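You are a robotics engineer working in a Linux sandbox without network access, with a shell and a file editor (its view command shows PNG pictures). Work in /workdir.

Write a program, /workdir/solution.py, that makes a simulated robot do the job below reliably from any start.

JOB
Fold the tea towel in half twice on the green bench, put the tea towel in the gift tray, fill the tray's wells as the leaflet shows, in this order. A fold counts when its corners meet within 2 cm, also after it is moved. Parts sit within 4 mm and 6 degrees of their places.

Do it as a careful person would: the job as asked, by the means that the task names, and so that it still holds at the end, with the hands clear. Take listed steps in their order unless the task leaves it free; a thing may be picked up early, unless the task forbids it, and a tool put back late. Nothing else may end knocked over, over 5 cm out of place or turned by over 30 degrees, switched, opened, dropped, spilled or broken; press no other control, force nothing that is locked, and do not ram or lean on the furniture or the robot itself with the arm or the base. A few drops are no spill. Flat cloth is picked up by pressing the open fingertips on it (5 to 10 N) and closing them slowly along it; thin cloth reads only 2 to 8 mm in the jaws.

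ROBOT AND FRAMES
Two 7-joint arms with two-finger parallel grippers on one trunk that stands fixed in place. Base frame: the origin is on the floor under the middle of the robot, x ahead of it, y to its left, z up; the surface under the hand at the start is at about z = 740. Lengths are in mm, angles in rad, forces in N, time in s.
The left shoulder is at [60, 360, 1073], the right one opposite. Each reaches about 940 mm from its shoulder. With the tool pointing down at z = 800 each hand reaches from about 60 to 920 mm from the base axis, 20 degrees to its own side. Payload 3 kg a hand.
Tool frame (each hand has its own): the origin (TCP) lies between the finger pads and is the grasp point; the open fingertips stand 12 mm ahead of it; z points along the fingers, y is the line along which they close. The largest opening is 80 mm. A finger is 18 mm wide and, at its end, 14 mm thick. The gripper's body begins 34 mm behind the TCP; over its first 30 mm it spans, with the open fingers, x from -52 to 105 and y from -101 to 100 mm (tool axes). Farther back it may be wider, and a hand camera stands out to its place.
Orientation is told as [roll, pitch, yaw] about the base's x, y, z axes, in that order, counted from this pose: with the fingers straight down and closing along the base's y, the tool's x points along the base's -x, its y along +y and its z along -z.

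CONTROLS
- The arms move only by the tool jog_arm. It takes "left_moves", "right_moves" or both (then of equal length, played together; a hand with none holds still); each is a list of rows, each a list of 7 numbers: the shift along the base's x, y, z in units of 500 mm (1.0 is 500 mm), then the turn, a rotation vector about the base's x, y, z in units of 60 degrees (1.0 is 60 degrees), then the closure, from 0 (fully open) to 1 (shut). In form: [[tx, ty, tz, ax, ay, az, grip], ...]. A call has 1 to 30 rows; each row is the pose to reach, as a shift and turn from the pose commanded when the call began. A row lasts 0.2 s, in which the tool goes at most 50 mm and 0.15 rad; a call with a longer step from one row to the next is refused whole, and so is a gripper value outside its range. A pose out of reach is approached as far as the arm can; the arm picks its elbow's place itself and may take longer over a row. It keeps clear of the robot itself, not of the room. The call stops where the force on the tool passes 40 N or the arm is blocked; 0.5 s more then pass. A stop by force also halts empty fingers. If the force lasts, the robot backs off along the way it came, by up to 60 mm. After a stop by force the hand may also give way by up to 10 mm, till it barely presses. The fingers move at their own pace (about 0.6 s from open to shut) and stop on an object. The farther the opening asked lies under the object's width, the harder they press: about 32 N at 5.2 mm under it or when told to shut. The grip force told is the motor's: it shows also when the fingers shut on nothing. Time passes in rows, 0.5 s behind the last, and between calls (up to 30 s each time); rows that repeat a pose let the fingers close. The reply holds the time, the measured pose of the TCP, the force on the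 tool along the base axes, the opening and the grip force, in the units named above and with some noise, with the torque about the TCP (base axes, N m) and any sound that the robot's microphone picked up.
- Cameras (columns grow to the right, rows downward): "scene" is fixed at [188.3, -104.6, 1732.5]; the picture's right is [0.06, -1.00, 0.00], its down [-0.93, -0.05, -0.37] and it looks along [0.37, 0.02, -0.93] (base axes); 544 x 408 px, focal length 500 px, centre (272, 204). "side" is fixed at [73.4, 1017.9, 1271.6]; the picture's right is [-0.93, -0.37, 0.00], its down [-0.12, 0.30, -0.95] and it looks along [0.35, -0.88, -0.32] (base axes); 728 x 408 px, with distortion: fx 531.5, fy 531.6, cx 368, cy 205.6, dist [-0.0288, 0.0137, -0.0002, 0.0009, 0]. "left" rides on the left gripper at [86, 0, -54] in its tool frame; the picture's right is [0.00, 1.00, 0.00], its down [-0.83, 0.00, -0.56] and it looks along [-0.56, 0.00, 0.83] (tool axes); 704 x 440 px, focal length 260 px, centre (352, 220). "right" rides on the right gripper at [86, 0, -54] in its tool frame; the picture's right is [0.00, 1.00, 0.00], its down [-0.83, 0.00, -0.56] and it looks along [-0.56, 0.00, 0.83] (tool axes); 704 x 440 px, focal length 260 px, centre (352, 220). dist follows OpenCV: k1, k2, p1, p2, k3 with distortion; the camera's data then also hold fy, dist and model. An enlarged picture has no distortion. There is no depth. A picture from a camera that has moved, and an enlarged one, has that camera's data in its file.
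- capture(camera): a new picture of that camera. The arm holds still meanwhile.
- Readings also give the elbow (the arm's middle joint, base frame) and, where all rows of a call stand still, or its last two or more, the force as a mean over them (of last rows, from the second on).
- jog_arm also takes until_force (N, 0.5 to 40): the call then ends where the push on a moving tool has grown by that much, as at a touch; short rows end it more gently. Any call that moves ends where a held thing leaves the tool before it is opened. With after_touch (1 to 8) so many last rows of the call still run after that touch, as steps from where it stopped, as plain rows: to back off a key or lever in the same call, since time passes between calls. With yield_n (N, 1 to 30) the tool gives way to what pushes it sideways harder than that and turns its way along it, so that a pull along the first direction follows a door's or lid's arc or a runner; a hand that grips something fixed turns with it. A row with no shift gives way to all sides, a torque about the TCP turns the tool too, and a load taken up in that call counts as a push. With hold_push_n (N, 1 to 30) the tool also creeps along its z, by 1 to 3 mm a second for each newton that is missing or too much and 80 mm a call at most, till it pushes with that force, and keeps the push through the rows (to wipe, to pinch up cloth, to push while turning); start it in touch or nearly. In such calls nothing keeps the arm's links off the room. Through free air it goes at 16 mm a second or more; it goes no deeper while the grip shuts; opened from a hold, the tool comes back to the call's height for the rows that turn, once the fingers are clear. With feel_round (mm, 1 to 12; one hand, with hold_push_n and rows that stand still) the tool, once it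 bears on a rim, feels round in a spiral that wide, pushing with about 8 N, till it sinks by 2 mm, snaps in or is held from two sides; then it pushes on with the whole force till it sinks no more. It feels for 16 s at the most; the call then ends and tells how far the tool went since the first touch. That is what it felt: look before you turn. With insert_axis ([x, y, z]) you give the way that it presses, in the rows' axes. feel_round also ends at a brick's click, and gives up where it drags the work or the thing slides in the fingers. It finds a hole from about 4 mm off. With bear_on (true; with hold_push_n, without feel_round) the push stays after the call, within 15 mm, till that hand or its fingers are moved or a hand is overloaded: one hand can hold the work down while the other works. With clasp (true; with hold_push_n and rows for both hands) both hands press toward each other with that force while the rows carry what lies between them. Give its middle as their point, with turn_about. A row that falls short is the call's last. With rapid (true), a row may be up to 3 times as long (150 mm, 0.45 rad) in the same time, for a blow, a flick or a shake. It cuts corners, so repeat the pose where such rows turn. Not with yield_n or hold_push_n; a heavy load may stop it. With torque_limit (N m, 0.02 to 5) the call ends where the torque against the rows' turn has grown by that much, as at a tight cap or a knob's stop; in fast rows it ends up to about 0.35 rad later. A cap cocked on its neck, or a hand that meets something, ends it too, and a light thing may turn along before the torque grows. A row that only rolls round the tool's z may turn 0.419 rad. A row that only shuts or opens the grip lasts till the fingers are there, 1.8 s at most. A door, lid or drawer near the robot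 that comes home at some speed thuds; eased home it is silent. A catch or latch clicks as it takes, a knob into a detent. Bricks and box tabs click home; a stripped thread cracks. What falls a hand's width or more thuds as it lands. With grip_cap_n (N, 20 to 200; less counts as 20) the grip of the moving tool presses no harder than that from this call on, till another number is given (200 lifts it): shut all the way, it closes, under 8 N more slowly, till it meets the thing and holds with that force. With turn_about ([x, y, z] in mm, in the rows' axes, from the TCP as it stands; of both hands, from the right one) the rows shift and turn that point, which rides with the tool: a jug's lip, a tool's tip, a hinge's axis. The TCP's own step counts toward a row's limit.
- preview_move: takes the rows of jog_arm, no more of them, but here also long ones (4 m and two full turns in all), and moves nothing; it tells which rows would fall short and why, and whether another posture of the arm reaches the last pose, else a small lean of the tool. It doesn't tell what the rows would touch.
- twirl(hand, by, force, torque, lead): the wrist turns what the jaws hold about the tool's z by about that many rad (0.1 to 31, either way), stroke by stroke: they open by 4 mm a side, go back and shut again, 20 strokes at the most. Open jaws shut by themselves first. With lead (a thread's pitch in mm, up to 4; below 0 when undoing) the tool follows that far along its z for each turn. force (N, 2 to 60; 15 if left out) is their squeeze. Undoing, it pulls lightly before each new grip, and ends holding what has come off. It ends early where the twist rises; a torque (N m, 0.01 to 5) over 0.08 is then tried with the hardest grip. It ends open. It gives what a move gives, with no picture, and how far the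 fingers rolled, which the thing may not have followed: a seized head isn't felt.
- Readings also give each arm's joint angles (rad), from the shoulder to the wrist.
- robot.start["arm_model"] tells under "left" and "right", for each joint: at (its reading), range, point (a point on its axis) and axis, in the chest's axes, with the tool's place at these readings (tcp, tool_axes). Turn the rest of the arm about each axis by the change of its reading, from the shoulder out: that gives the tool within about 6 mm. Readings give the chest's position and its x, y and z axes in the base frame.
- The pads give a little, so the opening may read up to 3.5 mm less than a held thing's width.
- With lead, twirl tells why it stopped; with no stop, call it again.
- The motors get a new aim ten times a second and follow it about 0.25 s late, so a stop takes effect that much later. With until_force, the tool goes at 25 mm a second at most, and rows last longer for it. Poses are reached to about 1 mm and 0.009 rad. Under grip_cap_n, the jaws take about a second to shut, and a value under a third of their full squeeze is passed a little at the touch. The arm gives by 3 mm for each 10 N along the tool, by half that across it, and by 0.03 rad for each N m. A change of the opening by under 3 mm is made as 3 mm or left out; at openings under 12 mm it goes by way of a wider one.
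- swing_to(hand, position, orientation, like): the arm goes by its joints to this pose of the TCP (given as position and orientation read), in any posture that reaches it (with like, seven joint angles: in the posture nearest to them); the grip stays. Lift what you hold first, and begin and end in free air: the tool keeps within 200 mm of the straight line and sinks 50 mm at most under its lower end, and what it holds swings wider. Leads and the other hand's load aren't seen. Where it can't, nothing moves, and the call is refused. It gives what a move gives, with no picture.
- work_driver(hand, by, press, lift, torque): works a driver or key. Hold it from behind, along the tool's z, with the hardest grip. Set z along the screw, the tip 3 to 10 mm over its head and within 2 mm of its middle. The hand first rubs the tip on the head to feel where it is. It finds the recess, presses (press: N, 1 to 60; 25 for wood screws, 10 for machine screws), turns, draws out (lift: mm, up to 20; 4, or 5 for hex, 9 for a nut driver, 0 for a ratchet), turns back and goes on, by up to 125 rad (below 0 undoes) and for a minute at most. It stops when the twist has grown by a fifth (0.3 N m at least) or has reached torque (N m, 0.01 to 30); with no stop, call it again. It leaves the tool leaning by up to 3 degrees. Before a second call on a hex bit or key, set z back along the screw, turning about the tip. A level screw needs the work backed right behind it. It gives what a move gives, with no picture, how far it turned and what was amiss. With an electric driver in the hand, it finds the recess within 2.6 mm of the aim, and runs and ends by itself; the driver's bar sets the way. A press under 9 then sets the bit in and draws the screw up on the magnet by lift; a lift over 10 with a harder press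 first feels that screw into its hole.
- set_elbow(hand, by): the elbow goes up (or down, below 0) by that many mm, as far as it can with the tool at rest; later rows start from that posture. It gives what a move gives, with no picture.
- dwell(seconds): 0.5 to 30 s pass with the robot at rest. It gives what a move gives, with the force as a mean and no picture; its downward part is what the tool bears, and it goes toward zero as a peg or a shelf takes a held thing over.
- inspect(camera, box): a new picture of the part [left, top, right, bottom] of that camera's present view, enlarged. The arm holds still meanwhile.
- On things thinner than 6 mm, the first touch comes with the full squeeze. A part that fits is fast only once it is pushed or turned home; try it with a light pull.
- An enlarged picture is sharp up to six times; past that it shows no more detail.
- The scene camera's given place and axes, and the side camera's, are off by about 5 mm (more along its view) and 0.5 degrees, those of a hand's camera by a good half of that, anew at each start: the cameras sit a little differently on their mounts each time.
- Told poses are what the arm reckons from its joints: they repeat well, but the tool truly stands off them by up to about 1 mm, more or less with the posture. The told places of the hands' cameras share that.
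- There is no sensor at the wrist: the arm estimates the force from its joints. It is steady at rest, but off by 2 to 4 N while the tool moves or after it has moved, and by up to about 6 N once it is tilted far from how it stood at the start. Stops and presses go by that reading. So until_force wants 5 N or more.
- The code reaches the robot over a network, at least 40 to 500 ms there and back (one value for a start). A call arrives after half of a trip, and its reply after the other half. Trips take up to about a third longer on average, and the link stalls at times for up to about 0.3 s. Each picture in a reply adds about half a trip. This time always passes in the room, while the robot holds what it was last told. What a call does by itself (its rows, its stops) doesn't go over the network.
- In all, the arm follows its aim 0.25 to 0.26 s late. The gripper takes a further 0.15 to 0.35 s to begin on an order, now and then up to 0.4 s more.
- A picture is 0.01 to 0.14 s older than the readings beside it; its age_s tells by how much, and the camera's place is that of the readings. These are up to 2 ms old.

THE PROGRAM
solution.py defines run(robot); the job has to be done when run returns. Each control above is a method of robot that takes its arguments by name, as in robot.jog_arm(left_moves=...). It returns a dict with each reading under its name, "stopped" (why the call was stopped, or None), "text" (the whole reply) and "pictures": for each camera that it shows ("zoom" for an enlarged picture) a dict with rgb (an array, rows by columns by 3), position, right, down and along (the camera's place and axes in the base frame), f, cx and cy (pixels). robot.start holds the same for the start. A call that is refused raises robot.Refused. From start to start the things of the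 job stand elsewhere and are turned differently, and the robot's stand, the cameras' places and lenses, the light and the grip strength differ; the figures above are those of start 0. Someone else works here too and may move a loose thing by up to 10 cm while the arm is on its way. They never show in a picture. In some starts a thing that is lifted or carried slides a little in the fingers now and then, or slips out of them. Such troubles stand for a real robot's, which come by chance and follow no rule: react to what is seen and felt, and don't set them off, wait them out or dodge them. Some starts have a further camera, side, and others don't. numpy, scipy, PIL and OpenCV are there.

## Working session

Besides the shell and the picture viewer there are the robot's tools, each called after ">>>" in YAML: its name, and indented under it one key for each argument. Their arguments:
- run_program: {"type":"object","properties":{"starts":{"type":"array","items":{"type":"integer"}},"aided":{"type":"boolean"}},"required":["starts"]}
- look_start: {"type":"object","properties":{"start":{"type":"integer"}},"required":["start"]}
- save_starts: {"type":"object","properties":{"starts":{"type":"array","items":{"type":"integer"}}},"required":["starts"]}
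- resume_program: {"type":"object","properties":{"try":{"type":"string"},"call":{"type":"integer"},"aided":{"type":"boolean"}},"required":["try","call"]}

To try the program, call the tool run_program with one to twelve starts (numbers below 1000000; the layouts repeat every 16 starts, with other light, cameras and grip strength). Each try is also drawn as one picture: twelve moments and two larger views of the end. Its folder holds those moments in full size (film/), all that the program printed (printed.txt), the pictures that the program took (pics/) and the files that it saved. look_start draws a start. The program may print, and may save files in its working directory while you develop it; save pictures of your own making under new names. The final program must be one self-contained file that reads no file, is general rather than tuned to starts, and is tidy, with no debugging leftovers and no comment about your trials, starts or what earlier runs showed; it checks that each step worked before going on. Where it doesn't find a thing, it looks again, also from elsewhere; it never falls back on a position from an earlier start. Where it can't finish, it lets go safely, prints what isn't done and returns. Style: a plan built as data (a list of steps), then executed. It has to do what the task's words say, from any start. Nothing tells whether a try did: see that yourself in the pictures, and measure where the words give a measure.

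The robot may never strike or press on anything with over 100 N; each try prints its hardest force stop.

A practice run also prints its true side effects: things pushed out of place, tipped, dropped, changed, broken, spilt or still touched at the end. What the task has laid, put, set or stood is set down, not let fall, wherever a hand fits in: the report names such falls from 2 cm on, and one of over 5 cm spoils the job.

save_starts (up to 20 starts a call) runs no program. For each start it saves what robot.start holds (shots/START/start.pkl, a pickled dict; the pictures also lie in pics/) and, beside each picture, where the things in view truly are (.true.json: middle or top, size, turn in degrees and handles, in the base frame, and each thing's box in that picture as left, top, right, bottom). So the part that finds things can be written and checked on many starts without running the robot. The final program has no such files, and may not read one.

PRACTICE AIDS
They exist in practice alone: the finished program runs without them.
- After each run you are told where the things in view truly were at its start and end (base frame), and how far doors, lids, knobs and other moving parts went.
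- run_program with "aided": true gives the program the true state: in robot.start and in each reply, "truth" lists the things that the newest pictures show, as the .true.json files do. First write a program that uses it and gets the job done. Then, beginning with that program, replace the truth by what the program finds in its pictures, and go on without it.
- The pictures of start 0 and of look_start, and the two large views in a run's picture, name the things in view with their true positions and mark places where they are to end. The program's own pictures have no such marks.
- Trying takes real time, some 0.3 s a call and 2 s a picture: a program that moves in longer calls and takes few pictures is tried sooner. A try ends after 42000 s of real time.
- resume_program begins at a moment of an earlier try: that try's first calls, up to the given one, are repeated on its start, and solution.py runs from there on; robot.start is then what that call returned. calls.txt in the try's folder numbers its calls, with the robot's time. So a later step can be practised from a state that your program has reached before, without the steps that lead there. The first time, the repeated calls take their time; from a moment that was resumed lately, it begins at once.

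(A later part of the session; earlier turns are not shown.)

```bash
cd /workdir; cat src/e_cell.py src/f_job.py | head -420
```

```text
# ---------------------------------------------------------------- the job

WORK_DEPTH = 428.0      # from the bench's near edge; the leaflet stands behind
PATIENCE = 2700.0       # seconds after which the towel is not spread any further
OUTWARDS = {'left': vec(0, 1), 'right': vec(0, -1)}


class Cell:
    """The robot at its bench: what is known of the place, and how to look at it."""

    def __init__(self, robot):
        self.robot, self.arms = robot, Arms(robot)
        self.cast = {hand: None for hand in HANDS}
        self.mount = {hand: np.zeros(6) for hand in HANDS}
        self.stood = {kind: [] for kind in LEAFLET}     # where parts have been set down
        self.near = self.left_edge = self.right_edge = None

    def picture(self, hand):
        data = self.robot.capture(camera=hand)['pictures'][hand]
        picture = Picture(data, self.arms.width(hand), self.cast[hand], self.mount[hand])
        self.cast[hand] = picture.cast
        return picture

    def rest_pose(self, hand):
        return pose((380, 660) if hand == 'left' else (420, -330), 1080)

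    def viewpoint(self, hand, xy, height, yaw=0.0, ahead=0.3):
        """A pose with the camera at this height over the bench and xy well in view."""
        at = np.asarray(xy) + (86 - ahead * height) * heading(yaw)
        return airborne(hand, at, BENCH + height - 54, yaw)

    def travel(self, opening=None, **targets):
        """Takes the hands up, over and down to their poses."""
        ways = {}
        for hand, target in targets.items():
            here = self.arms.aim[hand]
            z = max(min(here[2], 1000), min(target[2], 1000), BENCH + 100)
            ways[hand] = [raised(hand, here, max(z, here[2])), raised(hand, target, max(z, target[2])),
                          shifted(target, dz=12 * (target[2] < z)), target]
        self.arms.go(rest=1, opening=opening, **ways)

    def rest(self, *hands):
        """Takes empty hands out of the way; one that is hindered goes again after the other, at last by its joints."""
        hindered = list(hands)
        for hand in hands * 2:
            with contextlib.suppress(Trouble):
                if hand in hindered:
                    self.travel(opening=80, **{hand: self.rest_pose(hand)})
                    hindered.remove(hand)
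        for hand in hindered:
            self.arms.swing(hand, self.rest_pose(hand))
        self.arms.untwist(*hands)

    def survey(self):
        self.arms.go(left=pose((370, 450), 1150, 0, (-0.12, 0)),
                     right=pose((370, -170), 1150, 0, (-0.12, 0)), opening=80, rest=1)
        pictures = [self.picture(hand) for hand in HANDS]
        self.near, self.left_edge, self.right_edge = find_bench(pictures)
        return pictures


# Where to pinch, the line along which the fingers close, their opening, the way in which
# the cloth leads from there to the other hand, and whether the fingertips stand on it.
Pinch = namedtuple('Pinch', 'spot closing opening lead on_cloth', defaults=[True])


class Pair(namedtuple('Pair', 'middle angle span lean')):
    """Both hands on a line that runs from the right to the left one; they lean apart and close across it."""

    @classmethod
    def through(cls, right, left, lean=0.0):
        line = left - right
        return cls((right + left) / 2, nearest_turn(angle_of(line), math.pi / 2), norm(line), lean)

    @property
    def forwards(self):
        return -across(heading(self.angle))

    def at(self, x, y, angle=math.pi / 2):
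        return self._replace(middle=vec(x, y), angle=angle)

    def closer(self, by):
        return self._replace(span=self.span - 2 * by)

    def spot(self, hand):
        return self.middle + OUTWARDS[hand][1] * heading(self.angle) * self.span / 2

    def apart(self, span):
        """Side by side, as the hands come and go."""
        return self._replace(angle=np.clip(self.angle, 0.9, math.pi - 0.9), span=max(self.span, span), lean=0)

    def poses(self, high, ahead=0.0, tip=0.0):
        """The hands this high over the bench, shifted and with the fingers tipped across their line."""
        return {hand: airborne(hand, self.spot(hand) + ahead * self.forwards, TOUCH + high,
                               self.angle - (math.pi if hand == 'left' else 0),
                               tip * self.forwards - side * self.lean * heading(self.angle))
                for hand, side in zip(HANDS, (1, -1))}


class Towel:
    """Looking at the towel and handling it; it is always laid by drawing it along as it comes down."""

    def __init__(self, cell, tray):
        self.cell, self.arms = cell, cell.arms
        near_hem = max(cell.near + np.interp(cell.near, [330, 430], [45, 35]), 305)
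        self.hems = {-1: near_hem, 1: near_hem + SHORT}
        reach = farthest_left(self.hems[1] - 40)
        self.tray_side = tray.corners()[:, 1].max()
        self.right_y = min(max(min(reach - 20, reach / 2 + 15), self.tray_side + 65), cell.left_edge - 530)
        self.middle = vec(near_hem + SHORT / 2, self.right_y + LONG / 2)
        self.gathered = {}

    # -- looking

    def outline(self, hand, level=BENCH + 2, step=1.5):
        cell = self.cell
        outline = Outline(TopView(cell.picture(hand), (cell.near - 20, cell.right_edge),
                                  (cell.near + WORK_DEPTH, cell.left_edge + 20), level, step))
        if outline.middle[0] < cell.near:
            raise Trouble('the towel is not on the bench')
        return outline

    def overview(self, xy, height=420.0):
        """The outline from above, by the right hand's camera unless that hand holds the towel."""
        cell = self.cell
        if self.arms.holds('right'):
            cell.travel(left=cell.viewpoint('left', xy, height, ahead=0.45))
            return self.outline('left')
        cell.travel(opening=80, left=cell.rest_pose('left'),
                    right=cell.viewpoint('right', (xy[0], min(xy[1], self.right_y + 130)), height, ahead=0.5))
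        self.arms.untwist(*HANDS)
        return self.outline('right')

    def find(self):
        """Looks from one place after another until the whole towel shows."""
        outlines = []
        for shift in (0, 0), (-60, -330), (90, 0), (90, -330):
            with contextlib.suppress(Trouble):
                outlines.append(self.overview(self.middle + shift))
                if outlines[-1].whole():
                    break
        if not outlines:
            raise Trouble('the towel is nowhere to be seen')
        return max(outlines, key=lambda outline: outline.area)

    def packet(self, xy, floor):
        """The outline of the twice folded towel, seen from straight above its fold."""
        cell = self.cell
        cell.travel(opening=80, left=cell.rest_pose('left'), right=cell.viewpoint('right', xy, 280, math.pi / 2, 0.45))
        self.arms.untwist(*HANDS)
        return self.outline('right', floor + 4, 1.0)

    def corner_height(self, outline, floor):
        """How high the packet's open corner stands, from how far it seems to move as the camera comes down."""
        middle, along, out = outline.packet_axes()
        spot, level = middle - 92 * along, floor + 4
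        self.cell.travel(right=self.cell.viewpoint('right', spot + 85 * out, floor - BENCH + 112, math.pi / 2, 1.9))
        edges, slopes = [], []
        for seen in outline, self.outline('right', level, 1.0):
            edges.append(seen.edges(spot, out, 12)[1] @ out)
            slopes.append((edges[-1] - seen.view.eye[:2] @ out) / (seen.view.eye[2] - level))
        return level - floor + (edges[1] - edges[0]) / (slopes[1] - slopes[0])

    def close_look(self, places, yaws):
        cell = self.cell
        cell.travel(**{hand: cell.viewpoint(hand, xy, 200, yaws[hand]) for hand, xy in places.items()})
        return {hand: self.outline(hand) for hand in places}

    # -- the fingers on the cloth

    def stance(self, hand, pinch, turn=0.0):
        """The pose for a pinch, leaning only about the line along which the fingers close."""
        out = pinch.spot - SHOULDER[hand]
        side = across(pinch.closing) * math.copysign(1, across(pinch.closing) @ out)
        lean = min(0.55, max(0.0, norm(out) - REACH) / 170 / max(0.2, side @ unit(out)))
        easy = easy_yaw(hand, pinch.spot)
        if lean > 0.22:
            yaw = nearest_turn(angle_of(-side), easy)
        else:
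            yaw = nearest_turn(angle_of(side), easy - np.clip(turn / 2, -0.85, 0.85), math.pi)
        return pose(pinch.spot, TOUCH + 5 + 7 * lean, yaw, side * lean)

    def touch_down(self, hands):
        """Sinks slowly until the fingertips bear on the bench or on a pile of cloth."""
        aims = self.arms.aim
        while hands:
            ends = {hand: at_height(aims[hand], TOUCH - 1 + 7 * norm(aims[hand][4:])) for hand in hands}
            stopped = self.arms.move(step=1, options={'until_force': 14}, **ends)
            others = [hand for hand in hands if stopped and hand not in stopped]
            hands = others if len(others) < len(hands) else []

    def press(self, strokes, push):
        """With the fingertips pressed down, takes each hand through its shifts and openings."""
        self.touch_down(list(strokes))
        rows = {}
        for hand, stroke in strokes.items():
            start = self.arms.aim[hand]
            rows[hand] = [(start, self.arms.opening[hand])] * 2
            rows[hand] += [(shifted(start, *shift), opening) for shift, opening in stroke]
        return self.arms.jog(rows, hold_push_n=push)

    def pleat(self, hands):
        """Closes the fingers along the cloth, so that it rises between them."""
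        self.gathered.update({hand: self.arms.opening[hand] for hand in hands})
        if self.press({hand: [(vec(0, 0), self.gathered[hand] * part) for part in np.linspace(0.8, 0, 5)]
                       for hand in hands}, 9.0):
            self.arms.set_jaws(0, *hands)

    def unpleat(self, slides):
        """Presses the pleats down and strokes them open while the hands slide so far; then rises."""
        self.press({hand: [(slide * part, self.gathered[hand] * part) for part in np.linspace(0.2, 1, 5)]
                    for hand, slide in slides.items()}, 8.0)
        self.arms.rise(50, *slides)

    def take_hold(self, hands, least=TWO_SHEETS):
        """Pleats the cloth and tries the hold with a small lift; a hand with too little tries again, wider."""
        arms, stances = self.arms, dict(self.arms.aim)
        for attempt in range(3):
            if attempt:
                arms.opening.update({hand: min(80.0, self.gathered[hand] + 10) for hand in hands})
                arms.move(step=5, rest=1, **{hand: stances[hand] for hand in hands})
            self.pleat(hands)
            arms.move(step=8, rest=2, **{hand: at_height(arms.aim[hand], TOUCH + 22) for hand in hands})
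            hands = [hand for hand in hands if arms.width(hand) < least]
            if not hands:
                return
        raise Trouble('the towel does not come between the fingers')

    def rake(self, inwards):
        """One finger of each hand pins the layers down while the other pushes their edge up against it."""
        arms = self.arms
        for _ in range(3):
            arms.opening.update({hand: arms.width(hand) for hand in HANDS})
            rows = math.ceil(max(arms.opening.values()) / 3.6)
            shut = np.clip(np.arange(-1, rows + 5) / rows, 0, 1)        # the jaws answer later than the arm
            if rows < 3 or not self.press({hand: [(inwards * (gap - 3) / 2 * (a + b) / 2, gap * (1 - c))
                                                  for a, b, c in zip(shut, shut[1:], shut[2:])]
                                           for hand, gap in arms.opening.items()}, 12.0):
                break
        arms.move(step=8, rest=2, opening=0,
                  **{hand: at_height(shifted(arms.aim[hand], *5 * inwards), TOUCH + 22) for hand in HANDS})
        return all(map(arms.holds, HANDS))

    def clasp(self, hand, end):
        """Closes the fingers, on the way to a pose, on cloth that already stands between them."""
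        start, opening = self.arms.aim[hand], self.arms.opening[hand]
        self.arms.jog({hand: [(end + (start - end) * min(1, part * 1.3), opening * part)
                              for part in (*np.linspace(0.9, 0, 10), 0, 0)]})

    def pinch(self, pinches, rise=0.0):
        """Pinches the cloth up; tells for each hand the yaw that has it leading inwards."""
        stances, yaws = {}, {}
        for hand, pinch in pinches.items():
            turn = nearest_turn(angle_of(-OUTWARDS[hand]) - angle_of(pinch.lead), 0)
            stances[hand] = shifted(self.stance(hand, pinch, turn), dz=rise if pinch.on_cloth else 0)
            easy = easy_yaw(hand, self.middle + OUTWARDS[hand] * LONG / 2)
            yaws[hand] = np.clip(stances[hand][3] + turn, easy - WRIST_TRAVEL + 0.5, easy + WRIST_TRAVEL - 0.5)
            self.arms.opening[hand] = pinch.opening
        self.cell.travel(**stances)
        pressed = [hand for hand, pinch in pinches.items() if pinch.on_cloth]
        if pressed:
            self.take_hold(pressed)
        for hand in pinches.keys() - pressed:
            self.arms.move(step=1, **{hand: shifted(stances[hand], dz=-3.7)})
            self.arms.set_jaws(0, hand)
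            self.gathered[hand] = 45.0
        if not all(TWO_SHEETS < self.arms.width(hand) < 20 for hand in pinches):
            raise Trouble('the towel is not between the fingers')
        return yaws

    def check_hold(self, *hands):
        for hand in hands:
            if not self.arms.holds(hand):
                raise Trouble(f'the towel has slipped out of the {hand} hand')

    def let_go(self, *hands):
        """Opens just above the bench and rises."""
        arms = self.arms
        hands = [hand for hand in hands if arms.opening[hand] < 80]
        if hands:
            arms.move(**{hand: at_height(arms.aim[hand], max(arms.aim[hand][2], TOUCH + 7)) for hand in hands})
            arms.set_jaws(80, *hands)
            arms.rise(50, *hands)

    # -- carrying it by its tips

    def lift(self, starts):
        self.arms.raise_elbows(*starts)
        rises = {}
        for hand, start in starts.items():
            here = self.arms.aim[hand]
            rises[hand] = airborne(hand, here[:2], (here[2] + start[2]) / 2, here[3])
        self.arms.go(step=40, rest=2, within=25, **{hand: [rises[hand], starts[hand]] for hand in starts})
        self.check_hold(*starts)

    def path(self, hand, end, way, length, drag):
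        """The poses that lay hanging cloth of this length behind the hand."""
        profile = [(length + drag, length + 15), (length, length - 30), (length / 2, length / 2 - 18),
                   (35, 24), (0, 10)]
        return [airborne(hand, end[:2] - way * back, TOUCH + high, end[3]) for back, high in profile]

    def path_over_edge(self, hand, end):
        """The poses that let the towel down in front of the bench and draw it in over the edge."""
        near = self.cell.near
        profile = [(max(near, 330), SHORT), (near - 33, SHORT), (near - 33, SHORT - 90), (near + 30, 130),
                   (near + 130, 70), (end[0] - 35, 24), (end[0], 10)]
        return [airborne(hand, (x, end[1]), TOUCH + high, end[3]) for x, high in profile]

    def lay(self, hand, end, way, length, drag):
        """Lifts the towel clear and lays it, moving along way, until the hand is at end."""
        path = self.path(hand, end, way, length, drag)
        self.lift({hand: path[0]})
        self.arms.untwist(hand)
        self.arms.go(step=30, **{hand: path[1:]})
        self.check_hold(hand)

    def stretch_and_lay(self, yaws, way, inset, longest):
        """Pulls the hanging towel taut between the hands and lays it across the bench; tells their span."""
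        arms = self.arms
        span = np.clip(norm(arms.aim['left'][:2] - arms.aim['right'][:2]) - 15, 300, longest - 15)
        end, drag = vec(self.hems[way], self.right_y) + inset, min(50, 72 - inset[0])
        ends = {'right': pose(end, 0, yaws['right']), 'left': pose(end + (0, span), 0, yaws['left'])}
        path = (self.path_over_edge if way > 0
                else functools.partial(self.path, way=vec(way, 0), length=SHORT - 20, drag=drag))
        self.lift({hand: path(hand, end)[0] for hand, end in ends.items()})
        arms.move(step=10, options={'until_force': 5.5}, left=shifted(arms.aim['left'], dy=longest - span))
        self.check_hold(*HANDS)
        taut = arms.aim['left'][1] - arms.aim['right'][1]
        ends['left'][1] = ends['right'][1] + 0.96 * taut
        arms.go(step=30, within=20, **{hand: path(hand, end) for hand, end in ends.items()})
        self.check_hold(*HANDS)
        return taut

    def hangs_from(self, hand):
        """Whether the towel would drop, or slide off the bench, if this hand let go."""
        x, _, z = self.arms.aim[hand][:3]
        return self.arms.holds(hand) and z > TOUCH + (30 if x < self.cell.near + 150 else 130)

    def put_down(self):
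        """Lays whatever the hands still hold on the free part of the bench and lets go."""
        arms, held = self.arms, list(filter(self.hangs_from, HANDS))
        if len(held) == 2:
            middle = (arms.aim['left'][:2] + arms.aim['right'][:2]) / 2
            shift = (self.middle[0], max(middle[1], self.right_y + 130)) - middle
            ways = {hand: [airborne(hand, here[:2] + shift, z, here[3]) for z in (max(here[2], 1000), TOUCH + 22)]
                    for hand, here in arms.aim.items()}
            arms.move(step=30, **ways)
            held = sorted(filter(self.hangs_from, HANDS), key=lambda hand: arms.can_follow(hand, ways[hand]))[-1:]
        for hand in held:
            self.put_down_by(hand)
        high = [hand for hand in HANDS if arms.holds(hand) and arms.aim[hand][2] > TOUCH + 45]
        if high:
            arms.move(step=30, **{hand: airborne(hand, arms.aim[hand][:2], TOUCH + 40, arms.aim[hand][3])
                                  for hand in high})
        self.let_go(*HANDS)

    def put_down_by(self, hand):
        """Lays the towel down with one hand, which goes by its joints where it is hindered."""
        arms, other = self.arms, HANDS[hand == 'left']
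        self.let_go(other)
        self.cell.rest(other)
        here = arms.aim[hand]
        start, end = (airborne(hand, self.middle + aside * OUTWARDS[hand], TOUCH + high, here[3])
                      for aside, high in ((-60, 420), (160, 20)))
        arms.move(step=30, **{hand: [airborne(hand, here[:2], start[2], here[3]), start, end]})
        if self.hangs_from(hand):
            start[3] = end[3] = easy_yaw(hand, self.middle)
            arms.swing(hand, start)
            arms.move(step=30, **{hand: [start, end]})

    # -- carrying it by a line across it

    def follow(self, *stations, **how):
        self.arms.go(**{hand: [station[hand] for station in stations] for hand in HANDS}, **how)

    def come_down(self, pair, opening, tip=0.0):
        """From apart to where the hands all but touch the cloth."""
        self.cell.travel(opening=opening, **pair.apart(220).poses(200))
        self.follow(pair.poses(100), pair.poses(20, 0, tip), pair.poses(8, 0, tip), rest=1)

    def part(self, pair):
        """The hands open, rise and go apart."""
        self.arms.opening.update(left=80.0, right=80.0)
        ends = pair.apart(330).poses(250)
        self.arms.move(**ends)
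        for hand in HANDS:
            if norm(self.arms.aim[hand][:3] - ends[hand][:3]) > 40:
                self.arms.swing(hand, ends[hand])

    def over_the_edge(self, pair, y, length):
        """Lets the cloth hang down in front of the bench, whose edge smooths it as it is drawn in."""
        edge = pair.at(self.cell.near, y)
        turning = pair.at(max(pair.middle[0], 500), (pair.middle[1] + 2 * y) / 3, pair.angle / 2 + math.pi / 4)
        self.follow(pair.poses(100), turning.poses(length + 30), edge.poses(length + 30, -33, -0.3),
                    step=35, rest=3, within=25)
        self.check_hold(*HANDS)
        self.follow(edge.poses(length - 40, -33, -0.4), edge.poses(55, 10, -0.4), edge.poses(40, 50, -0.4), within=25)

    def draw_in(self, end):
        """Drags the cloth in and lets go low over the bench."""
        self.follow(end.poses(35, -40, -0.4), end.poses(17, 0, -0.4), step=25)
        self.check_hold(*HANDS)
        self.arms.set_jaws(40, *HANDS)
        self.follow(end.poses(26, 35, -0.4), end.poses(90, 35, -0.4), step=30, within=40)
        self.part(end)


class Spreader:
    """Opens the heap out between the hands, then lays it afresh and turns it over until it is flat."""

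    FLAP = 80.0         # of the hem that is left lying on top when the towel is turned over

    def __init__(self, towel):
        self.towel, self.cell, self.arms = towel, towel.cell, towel.arms
        self.choices = np.random.default_rng(0)
        self.doubled = 0    # how many times in a row the towel has hung in more than one layer

    def spread(self, passes=30):
```

```bash
cd /workdir; cat src/e_cell.py src/f_job.py | tail -n +421
```

```text
        towel, done, troubles = self.towel, [], 0
        for _ in range(passes):
            outline = towel.find()
            if self.is_flat(outline, done) and outline.lies_face_up() and norm(outline.middle - towel.middle) < 90:
                return outline
            if self.arms.time() > PATIENCE:
                break
            move = self.next_move(outline, done, troubles)
            try:
                move(outline, troubles)
                done, troubles = [] if move in (self.shake_out, self.open_out) else [*done, move], 0
            except Trouble as trouble:
                print(f'While spreading the towel: {trouble}.')
                troubles += 1
                towel.put_down()
                self.cell.rest(*HANDS)
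        raise Trouble('the towel does not come to lie flat')

    def is_flat(self, outline, done):
        """A pucker that outlasts many moves may leave a side a little short."""
        return outline.lies_flat(np.clip(2 * len(done) - 14, 0, 12))

    def next_move(self, outline, done, troubles):
        """Chooses by how the towel lies and by the moves done since it was opened out."""
        _, axis, length, width = outline.box()
        if (outline.middle[1] < self.towel.tray_side + 60 or outline.lies_folded()
                or self.doubled % 3 and troubles < 2 or troubles % 5 == 4):
            return self.shake_out
        if (troubles > 2 or len(done) > 16 or outline.area < 0.58 * LONG * SHORT or abs(axis[0]) > 0.45
                or not (436 if done else 395) < length < 495 or width < 195):
            return self.open_out
        if self.is_flat(outline, done) and not outline.lies_face_up():
            return self.turn_over
        if done[-1:] == [self.lay_afresh]:
            return self.smooth
        if done[-1:] == [self.turn_over] and max(map(outline.bluntness, outline.corners()[:2])) > 0.1:
            return self.open_dog_ears
        if done[-1:] != [self.smooth] and self.hem_is_in_front(outline):
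            return self.lay_afresh
        return self.open_out if done[-2:] == [self.turn_over] * 2 else self.turn_over

    def shake_out(self, outline, troubles):
        """Lifts the towel by its top layer alone, so that it falls open, and brings it to the free place."""
        corner = outline.corner(unit(vec(-1, 1)))
        spot = outline.thickest() if troubles else corner + 65 * unit(outline.middle - corner)
        spot = spot + min(troubles, 2) * self.choices.uniform(-12, 12, 2)
        other, hand = HANDS if norm(spot - SHOULDER['right']) < REACH else HANDS[::-1]
        self.cell.rest(other)
        self.towel.pinch({hand: Pinch(spot, across(unit(spot - SHOULDER[hand])), 38.0, OUTWARDS[other])}, 12)
        self.arms.rise(150, hand)
        self.doubled = 0 if TWO_SHEETS < self.arms.width(hand) < FOUR_SHEETS else self.doubled + 1
        self.towel.put_down()

    # -- from a heap to a sheet

    def open_out(self, outline, troubles):
        """Hung from a tip, the towel ends in a true corner; hung from that, in the opposite one."""
        towel, tips, taut = self.towel, self.sharp_tips(outline), 0.0
        tip = tips[self.choices.integers(np.clip(troubles, 1, len(tips)))]
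        if outline.area > 0.58 * LONG * SHORT:
            tip = self.trail(tip)[1]
        for _ in range(3):
            yaws, tip = self.trail(tip)
            if self.arms.aim['left'][1] - tip[0][1] > 335:
                taut = towel.stretch_and_lay({**yaws, **self.take_tips({'right': tip})}, -1, (22, 0), 510)
                towel.let_go('left')
                outline = towel.overview(towel.middle)
                tip = self.upper_corner(outline)
                if taut > 470 and self.turn_open(outline, tip):
                    break
        self.doubled = int(taut < 370)
        towel.let_go(*HANDS)

    def sharp_tips(self, outline):
        """The outline's tips that the left hand gets to, the most corner-like one first."""
        tips = {tuple(tip.round(-1)): (tip, inwards)
                for tip, inwards in (outline.tip(heading(angle)) for angle in np.arange(12) * math.pi / 6)}
        return sorted(tips.values(), key=lambda tip: 70 * outline.fill(tip[0]) - norm(tip[0] - outline.middle)
                      + 3 * max(0, norm(tip[0] - SHOULDER['left']) - REACH)
                      + 3 * max(0, 270 - norm(tip[0] - SHOULDER['left']))
                      + 9 * max(0, self.cell.near + 10 - tip[0][0], tip[0][1] + 10 - self.cell.left_edge))

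    def take_tips(self, tips, rise=0.0):
        """Gathers each tip from both sides, after a close look at it."""
        looks = {hand: nearest_turn(angle_of(inwards), easy_yaw(hand, tip), math.pi)
                 for hand, (tip, inwards) in tips.items()}
        outlines = self.towel.close_look({hand: tip + 15 * inwards for hand, (tip, inwards) in tips.items()}, looks)
        pinches = {}
        for hand, (tip, inwards) in tips.items():
            tip, inwards = outlines[hand].tip(-inwards, tip, 45)
            spot, half = outlines[hand].cross_section(tip + 40 * inwards, across(inwards))
            if half >= 28:
                pinches[hand] = Pinch(spot, across(inwards), np.clip(2 * half - 22, 42, 80), inwards)
            else:
                pinches[hand] = Pinch(spot - 10 * inwards, across(inwards), 79.0, inwards, False)
        return self.towel.pinch(pinches, rise)

    def trail(self, tip):
        """Lays the towel out behind a tip that stays in the left hand; tells that hand's yaw and the last tip."""
        towel = self.towel
        towel.let_go(*HANDS)
        self.cell.rest('right')
        yaws = self.take_tips({'left': tip}, 6)
        end = pose((towel.middle[0], towel.right_y + 490), 0, yaws['left'])
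        towel.lay('left', end, vec(0, 1), 490, 40)
        self.cell.travel(right=self.cell.viewpoint('right', end[:2] - vec(0, 420), 300, 0.8))
        return yaws, towel.outline('right').tip(vec(0, -1))

    def upper_corner(self, outline):
        """Of the corners that the diagonal lay shows, the one whose stripes run on over the middle."""
        behind = self.towel.middle + (240, 20)
        corners = [outline.tip(unit(vec(1, 0) + 0.5 * OUTWARDS[hand]), behind, 315) for hand in HANDS]
        upper = outline.weave(vec(self.towel.hems[-1] + 117, (corners[0][0][1] + corners[1][0][1]) / 2))
        unlike = [abs(nearest_turn(outline.weave(tip + 55 * inwards) - upper, 0, math.pi / 2))
                  for tip, inwards in corners]
        return corners[int(np.argmin([max(u, 0.14) - 1e-4 * c[0][0] for u, c in zip(unlike, corners)]))]

    def turn_open(self, outline, corner):
        """Turns the upper corner over like a page and lays the towel from its long edge, if it has one."""
        towel = self.towel
        if corner[0][1] > towel.right_y + 240:
            tips, yaws = {'left': corner}, {'right': self.arms.aim['right'][3]}
            far_end = self.arms.aim['right'][:2] - vec(0, 35)
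        else:
            tips, yaws = {'right': corner, 'left': outline.tip(vec(0, 1))}, {}
            far_end = tips['left'][0]
            towel.let_go('right')
        if norm(far_end - corner[0]) < 395:
            return False
        yaws.update(self.take_tips(tips))
        towel.stretch_and_lay(yaws, 1, (-10, 40), 400)
        towel.unpleat({hand: 24 * OUTWARDS[hand] + (16, 0) for hand in HANDS})
        return True

    # -- from a sheet to a flat one

    def hem_is_in_front(self, outline):
        """Whether the near edge is a long, straight one with little cloth hidden under it."""
        left, right = (outline.tip(unit(vec(-1, 0) + 0.8 * OUTWARDS[hand]))[0] for hand in HANDS)
        hem = left - right
        bulge = ((outline.points - right) @ across(unit(hem))).max()
        return (395 < norm(hem) < 475 and abs(hem[0]) < 0.45 * hem[1] and min(left[0], right[0]) > self.cell.near
                and bulge < 40 and outline.area > 0.66 * LONG * SHORT)

    def take_hem(self, outline, flap, inset, opening):
        """Pleats both ends of a line that runs this far from the near hem."""
        middle, axis, length, _ = outline.box()
        spots = []
        for out in -axis, axis:
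            on_line = outline.edges(middle + out * (length / 2 - 60), across(axis))[1] - flap * across(axis)
            spots.append(outline.edges(on_line, out)[1] - inset * out)
        pair = Pair.through(*spots)
        self.towel.come_down(pair, opening)
        self.towel.take_hold(HANDS)
        return pair

    def lay_afresh(self, outline, troubles):
        """Hangs the towel from its near hem and lays it again, with that hem over the bench's edge."""
        towel, flap = self.towel, 38.0 + 3 * troubles
        pair = self.take_hem(outline, flap, 30, 46.0 + 6 * troubles)
        edge, length = pair.at(self.cell.near, towel.middle[1]), SHORT - flap - 18
        towel.follow(pair.poses(length + 30), edge.poses(length + 30, length + 150), step=35, rest=3, within=25)
        towel.check_hold(*HANDS)
        towel.follow(edge.poses(length + 10, length + 145), edge.poses(length - 28, length + 37), edge.poses(65, 120),
                     edge.poses(55, 10, -0.3), edge.poses(35, -22, -0.3), within=20)
        towel.check_hold(*HANDS)
        self.arms.set_jaws(60, *HANDS)
        towel.follow(edge.poses(120, 30), within=40)
        self.draw_back(towel.overview(towel.middle))

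    def draw_back(self, outline):
        """Slides the far corners back, so that the near hem comes in over the edge."""
        starts, strokes = {}, {}
        for hand, corner, out in zip(HANDS, outline.corners()[2:], outline.bisectors()[2:]):
            way = vec(np.clip(self.towel.hems[1] - corner[0], 80, 145), 0) + 3 * OUTWARDS[hand]
            end = airborne(hand, corner - 25 * out + way, TOUCH)
            starts[hand] = shifted(end, *-way, 7 + 12 * norm(end[4:]))
            strokes[hand] = [(way * part, 0) for part in np.linspace(0.1, 1, 10)]
        self.cell.travel(opening=0, **starts)
        self.towel.press(strokes, 6.0)
        self.arms.rise(50, *HANDS)

    def iron(self, outline, left, right):
        """Ploughs these two corners open, presses them down and draws the towel taut between them."""
        arms, outs, glides = self.arms, {'left': outline.bisectors()[left], 'right': outline.bisectors()[right]}, {}
        corners = {hand: outline.corner(out) for hand, out in outs.items()}
        for hand, close in self.towel.close_look(corners, dict.fromkeys(HANDS, 0.0)).items():
            corner = close.corner(outs[hand], corners[hand])
            run_up, beyond = (60, 12) if close.bluntness(corner) > 0.1 else (20, -8)
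            end = airborne(hand, corner + beyond * outs[hand], TOUCH)
            glides[hand] = [shifted(end, *-back * outs[hand], high + 12 * norm(end[4:]))
                            for back, high in ((run_up, 11), (14, 9), (0, 3.5))]
        self.cell.travel(opening=0, **{hand: glide[0] for hand, glide in glides.items()})
        arms.move(step=8, **glides)
        self.towel.press({hand: [(out * slide, 0) for slide in (3, 6, 9, 12)] for hand, out in outs.items()}, 6.0)
        arms.rise(50, *HANDS)

    def open_dog_ears(self, outline, _):
        self.iron(outline, 1, 0)

    def smooth(self, outline, _):
        """Irons along both diagonals, or only in front while a far corner is tucked under."""
        tucked = max(map(outline.bluntness, outline.corners()[2:])) > BLUNT
        for left, right in [(1, 0)] if tucked else [(2, 0), (1, 3)]:
            self.iron(outline, left, right)

    def turn_over(self, outline, troubles):
        """Turns what is tucked under to the top, where it falls open as the towel is laid."""
        towel, body = self.towel, SHORT - self.FLAP
        pair = self.take_hem(outline, self.FLAP, self.choices.uniform(18, 26), 54.0 + 6 * troubles)
        towel.over_the_edge(pair, towel.middle[1], body - 20)
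        towel.draw_in(pair.at(towel.hems[-1] + body - 10, towel.middle[1]))
```

```bash
cd /workdir; cat src/a_base.py; cat pv.sh; cat exp/common.py; cat exp/w1.py
```

```text
"""Fold the tea towel twice, lay it in the gift tray and fill the tray's wells.

Lengths are in mm and angles in rad, in the base frame.  A pose is the vector
[x, y, z, yaw, lean_x, lean_y]: the hand is turned by yaw about the vertical
and its fingers then swing from straight down towards (lean_x, lean_y).
"""
import contextlib
import functools
import itertools
import math
from collections import Counter, namedtuple

import cv2
import numpy as np
from scipy import ndimage, optimize, signal, sparse
from scipy.sparse.csgraph import dijkstra
from scipy.spatial.transform import Rotation

HANDS = ('left', 'right')
SHOULDER = {'left': np.array([60.0, 360.0]), 'right': np.array([60.0, -360.0])}
BENCH = 740.0           # height of the bench top
TOUCH = BENCH + 13      # height of the TCP with the fingertips on the bench
REACH = 765.0           # from the shoulder, fingers straight down on the bench
WRIST_TRAVEL = 2.65     # to either side of its middle
FINGERS_DOWN = np.diag([-1.0, 1.0, -1.0])


class Trouble(Exception):
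    """A step did not have the effect that it should have."""


# ---------------------------------------------------------------- geometry

def vec(*values):
    return np.array(values, float)


def norm(v):
    return float(np.linalg.norm(v))


def unit(v):
    return np.asarray(v, float) / max(norm(v), 1e-9)


def heading(angle):
    return vec(math.cos(angle), math.sin(angle))


def angle_of(v):
    return math.atan2(v[1], v[0])


def across(v):
    return vec(-v[1], v[0])


def nearest_turn(angle, to, period=2 * math.pi):
    return angle + period * round((to - angle) / period)


def pose(xy, z, yaw=0.0, lean=(0.0, 0.0)):
    return vec(xy[0], xy[1], z, yaw, lean[0], lean[1])


def shifted(p, dx=0.0, dy=0.0, dz=0.0):
    return p + vec(dx, dy, dz, 0, 0, 0)


def at_height(p, z):
    return shifted(p, dz=z - p[2])


def tool_axes(p):
    turn = Rotation.from_rotvec([p[5], -p[4], 0]) * Rotation.from_rotvec([0, 0, p[3]])
    return turn.as_matrix() @ FINGERS_DOWN


def read_axes(orientation):
    return Rotation.from_euler('xyz', orientation).as_matrix() @ FINGERS_DOWN


def reach_limits(z):
    """How near to and far from its shoulder a hand gets at this height, fingers straight down."""
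    return (np.interp(z, [760, 830, 980, 1100], [250, 325, 325, 200]),
            np.interp(z, [900, 1100, 1250, 1350], [REACH, 735, 665, 595]))


def within_reach(hand, p):
    out = p[:2] - SHOULDER[hand]
    nearest, farthest = reach_limits(p[2])
    return nearest - 25 < norm(out) - 170 * p[4:] @ unit(out) < farthest + 5


def farthest_left(x, reach=REACH):
    """The largest y that the right hand gets to on the bench at this x."""
    return SHOULDER['right'][1] + math.sqrt(max(0.0, reach ** 2 - (x - SHOULDER['right'][0]) ** 2))


def airborne(hand, xy, z, yaw=0.0, lean=(0.0, 0.0)):
    """A pose that leans further outwards or inwards as far as the arm needs to get there."""
    out = np.asarray(xy, float) - SHOULDER[hand]
    wrist = norm(out) - 200 * unit(out) @ lean
    more = np.clip((wrist - np.clip(wrist, *reach_limits(z))) / 200, -0.5, 0.7)
    most = np.interp(norm(out), [290, 560, 800], [0.05, 0.42, 1.2]) + max(0.0, z - 770) / 600
    return pose(xy, z, yaw, lean + unit(out) * min(more, most - unit(out) @ lean))


def raised(hand, p, z):
    return airborne(hand, p[:2], z, p[3], p[4:])


def easy_yaw(hand, xy):
    """The yaw that has the wrist in the middle of its travel."""
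    return angle_of(np.asarray(xy)[:2] - SHOULDER[hand]) + (-0.785 if hand == 'left' else 0.785)


# ---------------------------------------------------------------- the robot

def rows_for(change, step):
    """How many rows a change of pose takes."""
    return math.ceil(max(norm(change[:3]) / step, (abs(change[3]) + norm(change[4:])) / 0.14, 1) - 1e-6)


class Arms:
    """Moves the hands along poses and keeps their latest readings."""

    def __init__(self, robot):
        self.robot = robot
        self.reading = dict(robot.start)
        self.aim = {hand: pose((0, 0), 0) for hand in HANDS}
        self.aim = {hand: self.measured(hand) for hand in HANDS}
        self.opening = {hand: 80.0 if self.width(hand) > 40 else 0.0 for hand in HANDS}

    def time(self):
        return float(self.reading['time'])

    def width(self, hand):
        return float(self.reading[hand + '_width'])

    def holds(self, hand):
        return self.opening[hand] == 0 and self.width(hand) > 0.6

    def force(self, hand):
        return np.array(self.reading[hand + '_ft_force'], float)

    def measured(self, hand):
        axes = read_axes(self.reading[hand + '_orientation'])
        lean = unit(axes[:2, 2]) * math.acos(min(1.0, -axes[2, 2]))
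        rest = Rotation.from_rotvec([-lean[1], lean[0], 0]).as_matrix() @ axes
        yaw = nearest_turn(angle_of(-rest[:2, 0]), self.aim[hand][3])
        return vec(*self.reading[hand + '_position'], yaw, *lean)

    def as_moves(self, steps):
        """The robot's form of steps, which maps a hand to its rows, each a pose and an opening."""
        moves = {}
        for hand, rows in steps.items():
            start = self.aim[hand]
            back = tool_axes(start).T
            moves[hand + '_moves'] = [
                [*map(float, (p[:3] - start[:3]) / 500),
                 *map(float, Rotation.from_matrix(tool_axes(p) @ back).as_rotvec() / (math.pi / 3)),
                 float(np.clip(1 - opening / 80, 0, 1))]
                for p, opening in rows]
        return moves

    def can_follow(self, hand, way):
        return 'short' not in self.robot.preview_move(**self.as_moves({hand: [(p, 0) for p in way]}))['text']

    def jog(self, steps, **options):
        reply = self.robot.jog_arm(**self.as_moves(steps), **options)
        self.reading.update(reply)
        cut_short = reply['stopped'] or 'hold_push_n' in options or 'out of reach' in reply['text']
        for hand, rows in steps.items():
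            self.aim[hand], self.opening[hand] = rows[-1][0].copy(), rows[-1][1]
            here = self.measured(hand)
            if 'hold_push_n' in options:
                self.aim[hand] = shifted(here, dz=-0.3 * max(0.0, self.force(hand)[2]))
            elif cut_short or norm(here[:3] - self.aim[hand][:3]) > 8:
                self.aim[hand] = here
        return reply['stopped']

    def move(self, step=45.0, rest=0, opening=None, options=None, **ways):
        """Takes each named hand through its poses, together; tells what stopped them."""
        ways = {hand: [self.aim[hand], *np.atleast_2d(way)] for hand, way in ways.items()}
        rows = {hand: [] for hand in ways}
        for leg in range(1, len(next(iter(ways.values())))):
            spans = [way[leg] - way[leg - 1] for way in ways.values()]
            count = max(rows_for(span, step) for span in spans)
            for hand, span in zip(ways, spans):
                rows[hand] += [ways[hand][leg - 1] + span * (i + 1) / count for i in range(count)]
        for hand in rows:
            width = self.opening[hand] if opening is None else opening
            rows[hand] = [(p, width) for p in rows[hand] + rows[hand][-1:] * rest]
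        while any(rows.values()):
            count = min(30, *(self.rows_in_one_call(hand, rows[hand]) for hand in rows))
            stopped = self.jog({hand: rows[hand][:count] for hand in rows}, **(options or {}))
            if stopped:
                return stopped
            rows = {hand: rows[hand][count:] for hand in rows}
            if any(left and rows_for(left[0][0] - self.aim[hand], 49) > 1 for hand, left in rows.items()):
                return 'out of reach'
        return None

    def rows_in_one_call(self, hand, rows):
        turned = [abs(p[3] - self.aim[hand][3]) > 2.6 for p, _ in rows]
        return turned.index(True) if any(turned) else len(rows)

    def go(self, within=12.0, **how):
        """A move that has to arrive."""
        stopped = self.move(**how)
        for hand in HANDS:
            if hand in how:
                miss = norm(self.measured(hand)[:3] - np.atleast_2d(how[hand])[-1][:3])
                if miss > within:
                    raise Trouble(f'the {hand} hand stayed {miss:.0f} mm short: {stopped}')

    def rise(self, by, *hands):
        self.move(**{hand: raised(hand, self.aim[hand], self.aim[hand][2] + by) for hand in hands})

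    def swing(self, hand, target):
        """Goes by the joints to a pose in free air, into the posture with the elbow straight up."""
        orientation = Rotation.from_matrix(tool_axes(target) @ FINGERS_DOWN).as_euler('xyz')
        mirror, bearing = -1 if hand == 'left' else 1, angle_of(target[:2] - SHOULDER[hand])
        with contextlib.suppress(self.robot.Refused):
            self.reading.update(self.robot.swing_to(
                hand=hand, position=target[:3].tolist(), orientation=orientation.tolist(),
                like=[mirror * bearing, -0.2, 0, 2.2, 0, 1.1, float(mirror * (bearing - target[3]))]))
            self.aim[hand] = target.copy()
            self.aim[hand] = self.measured(hand)

    def untwist(self, *hands, most=0.6):
        """Brings back elbows that have wandered round to the side; the hands have to be in free air."""
        for hand in hands:
            if abs(self.reading[hand + '_joint angles'][2]) > most:
                self.swing(hand, self.aim[hand])

    def raise_elbows(self, *hands):
        """Does the same for elbows that have only begun to wander, with the hands at rest."""
        for hand in hands:
            if abs(self.reading[hand + '_joint angles'][2]) > 0.25:
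                with contextlib.suppress(self.robot.Refused):
                    self.reading.update(self.robot.set_elbow(hand=hand, by=200))

    def set_jaws(self, opening, *hands, **options):
        self.jog({hand: [(self.aim[hand], opening)] for hand in hands}, **options)
#!/bin/bash
cd /workdir; ./mk.sh $1 >/dev/null; echo "$2" >> solution.py
def spy_views(robot,t):
    views=[]; pic=t.cell.picture; last={}
    def picture(h): last['p']=pic(h); return last['p']
    t.cell.picture=picture
    def keep(o,tag):
        p=last['p']; m=o.box()[0]; v=TopView(p,m-(200,265),m+(200,265),step=2.0)
        at=(p.pixels(np.dstack([v.xy,np.full(v.xy.shape[:2],742)]))-0.5).clip(-9999,9999).astype(np.float32)
        im=np.clip(cv2.remap(np.ascontiguousarray(p.rgb),at,None,cv2.INTER_LINEAR)*1.2,0,255).astype(np.uint8)[:200,:265].copy()
        if robot.cor is not None:
            for c in robot.cor: i=(c[:2]-v.low)/2; cv2.circle(im,(int(i[1]),int(i[0])),3,(255,0,0),-1)
        im=np.ascontiguousarray(im[::-1,::-1]); cv2.putText(im,f'#{robot.n} {tag}',(3,12),0,0.42,(255,255,0)); views.append(im)
        cv2.imwrite('views.png',np.hstack(views)[...,::-1])
    return keep
class Enough(BaseException): pass
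def flat(robot):
    c=robot.cor; i=np.argsort(c[:,0]); n=c[i[:2]][np.argsort(c[i[:2],1])]; f=c[i[2:]][np.argsort(c[i[2:],1])]; d=lambda a,b:norm((a-b)[:2])
    return f"N{450-d(*n):.0f} F{450-d(*f):.0f} R{320-d(n[0],f[0]):.0f} L{320-d(n[1],f[1]):.0f} z{(np.r_[n[:,2],f[:,2]]-741).astype(int).tolist()}".replace(', ',',')
def gap(robot):
    c=robot.cor; d=np.sort(np.linalg.norm(c[:,None]-c[None],axis=-1)[np.triu_indices(4,1)])
    if d[-1]>200: o=c[np.argsort(c[:,1])]; return f"GAPS {d[0]:.0f} {d[1]:.0f} "+' '.join(str((q[np.argmax(q[:,2])]-q[np.argmin(q[:,2])]).round().astype(int).tolist()) for q in (o[:2],o[2:])).replace(', ',',')
    o=c[np.argsort(c[:,2])]; return f"GAP {d[-1]:.0f} "+str((o-vec(*c.mean(0)[:2],740)).round().astype(int).tolist()).replace(', ',',')
def hook(obj,name,before=None,after=None):
    f=getattr(obj,name)
    def g(*a,**k):
        if before: before(*a,**k)
        r=f(*a,**k)
        if after: after(r,*a,**k)
        return r
    setattr(obj,name,g)
def spied(robot,cap=1e9):
    """development only: logs the steps against the truth"""
    robot=Spy(robot); global print
    print=lambda *a:(robot.log.write(f'## #{robot.n} {robot.t:.0f}s '+' '.join(str(x) for x in a).replace('\n','').replace('array','')+'\n'),robot.log.flush())
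    np.set_printoptions(precision=1,suppress=True); S={'last':'start'}
    def keep(t,o,tag):
        S['keep'](o,tag)
    def init(r,t,*a): S['keep']=spy_views(robot,t)
    hook(Towel,'__init__',after=init)
    true=lambda f:f(robot) if robot.cor is not None else ''
    def found(o,t):
        _,_,L,W=o.box(); print(f"{S['last']} {L:.0f}x{W:.0f} a{o.area/1440:.0f} k{max(o.fill(c,30) for c in o.corners()):.1f}".replace(', ',','),true(flat),'FLAT'*bool(o.lies_flat())); keep(t,o,S['last'])
        if robot.t>cap: raise Enough
    hook(Towel,'find',after=found)
    for n in 'open_out','turn_over','lay_afresh','shake_out','smooth','open_dog_ears': hook(Spreader,n,before=lambda *a,n=n:S.update(last=n))
    hook(Spreader,'trail',after=lambda r,s,*a:print(f" diag h{s.arms.aim['left'][1]-r[1][0][1]:.0f}")); hook(Towel,'stretch_and_lay',after=lambda r,*a:print(f' diag {r:.0f}'))
    def sized(j,fold,*a):
        S['last']=fold.split()[-1 if 'tray' in fold else 1]; o=j.outline; m,ax,L,W=o.box(); ax=ax*np.sign(ax[0]); ln=lambda p,d:round(norm(np.subtract(*o.edges(p,d,20))))
        try: more='' if 'first' in fold else f"w{ln(m-85*ax,across(ax))},{ln(m+85*ax,across(ax))} l{ln(m+55*across(ax),ax)},{ln(m-55*across(ax),ax)}"
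        except Trouble: more='?'
        print(S['last'],f'{L:.0f}x{W:.0f}',more,true(gap),np.round(m-j.relief.tray.compartment) if 'tray' in fold else ''); keep(j.towel,j.outline,S['last'])
    hook(Job,'check_size',before=sized)
    hook(Towel,'over_the_edge',before=lambda t,*a:print(' pleats',[t.arms.width(h) for h in HANDS]))
    hook(Towel,'stretch_and_lay',before=lambda t,*a:print(' pleats',[t.arms.width(h) for h in HANDS]))
    hook(Towel,'take_hold',after=lambda r,t,h,*a,**k:print(' gath',[round(t.gathered[x]) for x in h]))
    hook(Packer,'lower',after=lambda r,k,*a:print(f' lower {k.errand.part.kind.name} {r:.1f} up{k.errand.way[:,2].max()-k.errand.pick[2]:.0f}'))
    hook(Packer,'survey',after=lambda r,k:len(r.parts)==4 or print('survey only',[p.kind.name for p in r.parts]))
    return robot,S,true
def resumed(robot,near,by,cap=1e9):
    robot,S,true=spied(robot,cap); j=Job(robot); c=j.cell; c.near,c.left_edge,c.right_edge=near,by+640,by-640; c.arms.opening.update(left=80,right=80)
    T=Tray.__new__(Tray); T.strip=vec(near+170,by-382); T.along=vec(1,0); T.compartment=T.strip+(0,139); T.wells=[T.strip+(1.5-i)*WELL_PITCH*T.along for i in range(4)]
    j.tray=T; j.towel=Towel(c,T); j.spreader,j.folder=Spreader(j.towel),Folder(j.towel)
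    return robot,j,true
SIDE56=None
def side(robot,xyz,half,cam=None):
    d=cam or SIDE56; v=np.asarray(xyz,float)-d['position']; z=v@d['along']; u=d['cx']+d['f']*(v@d['right'])/z; w=d['cy']+d['f']*(v@d['down'])/z; h=d['f']*half/z
    try: robot.inspect(camera='side',box=[max(0,int(u-h*1.4)),max(0,int(w-h)),min(727,int(u+h*1.4)),min(407,int(w+h))])
    except robot.Refused as e: print('side',e)
def rel(robot,T,tag):
    """corners in the frame of the hands: ahead of their line, and outwards of the nearer / left hand"""
    l,r=(T.arms.measured(h)[:2] for h in HANDS); u=unit(l-r); c=robot.cor; wide=norm(l-r)>250
    out=[[(q[:2]-l)@-across(u),max((q[:2]-l)@u,(r-q[:2])@u) if wide else (q[:2]-l)@u,q[2]-740] for q in c]
    print(' ',tag,str(np.round(out).astype(int).tolist()).replace(', ',','),'top',int(robot.T['tea towel'][0]['top_z']-740))
def watch(robot):
    hook(Towel,'land',before=lambda t,*a:rel(robot,t,'pleated'),after=lambda r,t,*a:rel(robot,t,'landed'))
    hook(Towel,'check_hold',before=lambda t,*a:rel(robot,t,'held'))
real_run=run
def run(robot):
    robot,S,true=spied(robot,PAR.get('cap',1300))
    hook(Towel,'rake',after=lambda r,t,h,*a:print(' rake',[t.arms.width(h) for h in HANDS],round(t.cell.near)))
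    hook(Towel,'corner_height',after=lambda r,*a:print(f' >height {r:.1f}'))
    def layers(tag):
        q=robot.cor[S['order']]; d=(q-q[0])[:,:2]; f=lambda v:','.join(f'{x:.0f}' for x in v); print(f" >{tag} y{f(d[1:,1])} x{f(d[1:,0])} z{f(q[:,2]-740)} {gap(robot)[:6]}")
    def first(*a): q=robot.cor; i=np.argsort(q[:,1]); R,L=sorted(i[:2],key=lambda k:-q[k,2]),sorted(i[2:],key=lambda k:q[k,2]); S['order']=L+R
    hook(Folder,'fold_again',before=first,after=lambda *a:layers('fold'))
    hook(Folder,'stroke_down',before=lambda *a:layers('laid'))
    hook(Folder,'plough',after=lambda r,f,*a:layers(f"plough {f.arms.width('left')} {f.arms.width('right')}"))
    hook(Folder,'put_in_tray',after=lambda *a:layers('tray'))
    hook(Arms,'can_follow',after=lambda r,*a:r or print(' cannot'))
    def vary(*a):
        if PAR.get('vary'): g=np.random.default_rng(robot.n); v={k:x[g.integers(len(x))] for k,x in PAR['vary'].items()}; [setattr(Folder,k,x) for k,x in v.items()]; print(' rake',list(map(int,np.hstack(list(v.values())))))
    hook(Folder,'fold_once',before=vary)
    def again(r,j):
        if robot.t<PAR.get('again',0): raise Trouble('again')
    act=PLAN[6].action
    PLAN[6]=PLAN[6]._replace(action=lambda j:again(act(j),j))
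    try: real_run(robot)
    except Enough: print('enough')
    except Exception: print('CRASH',traceback.format_exc()[-600:])
```

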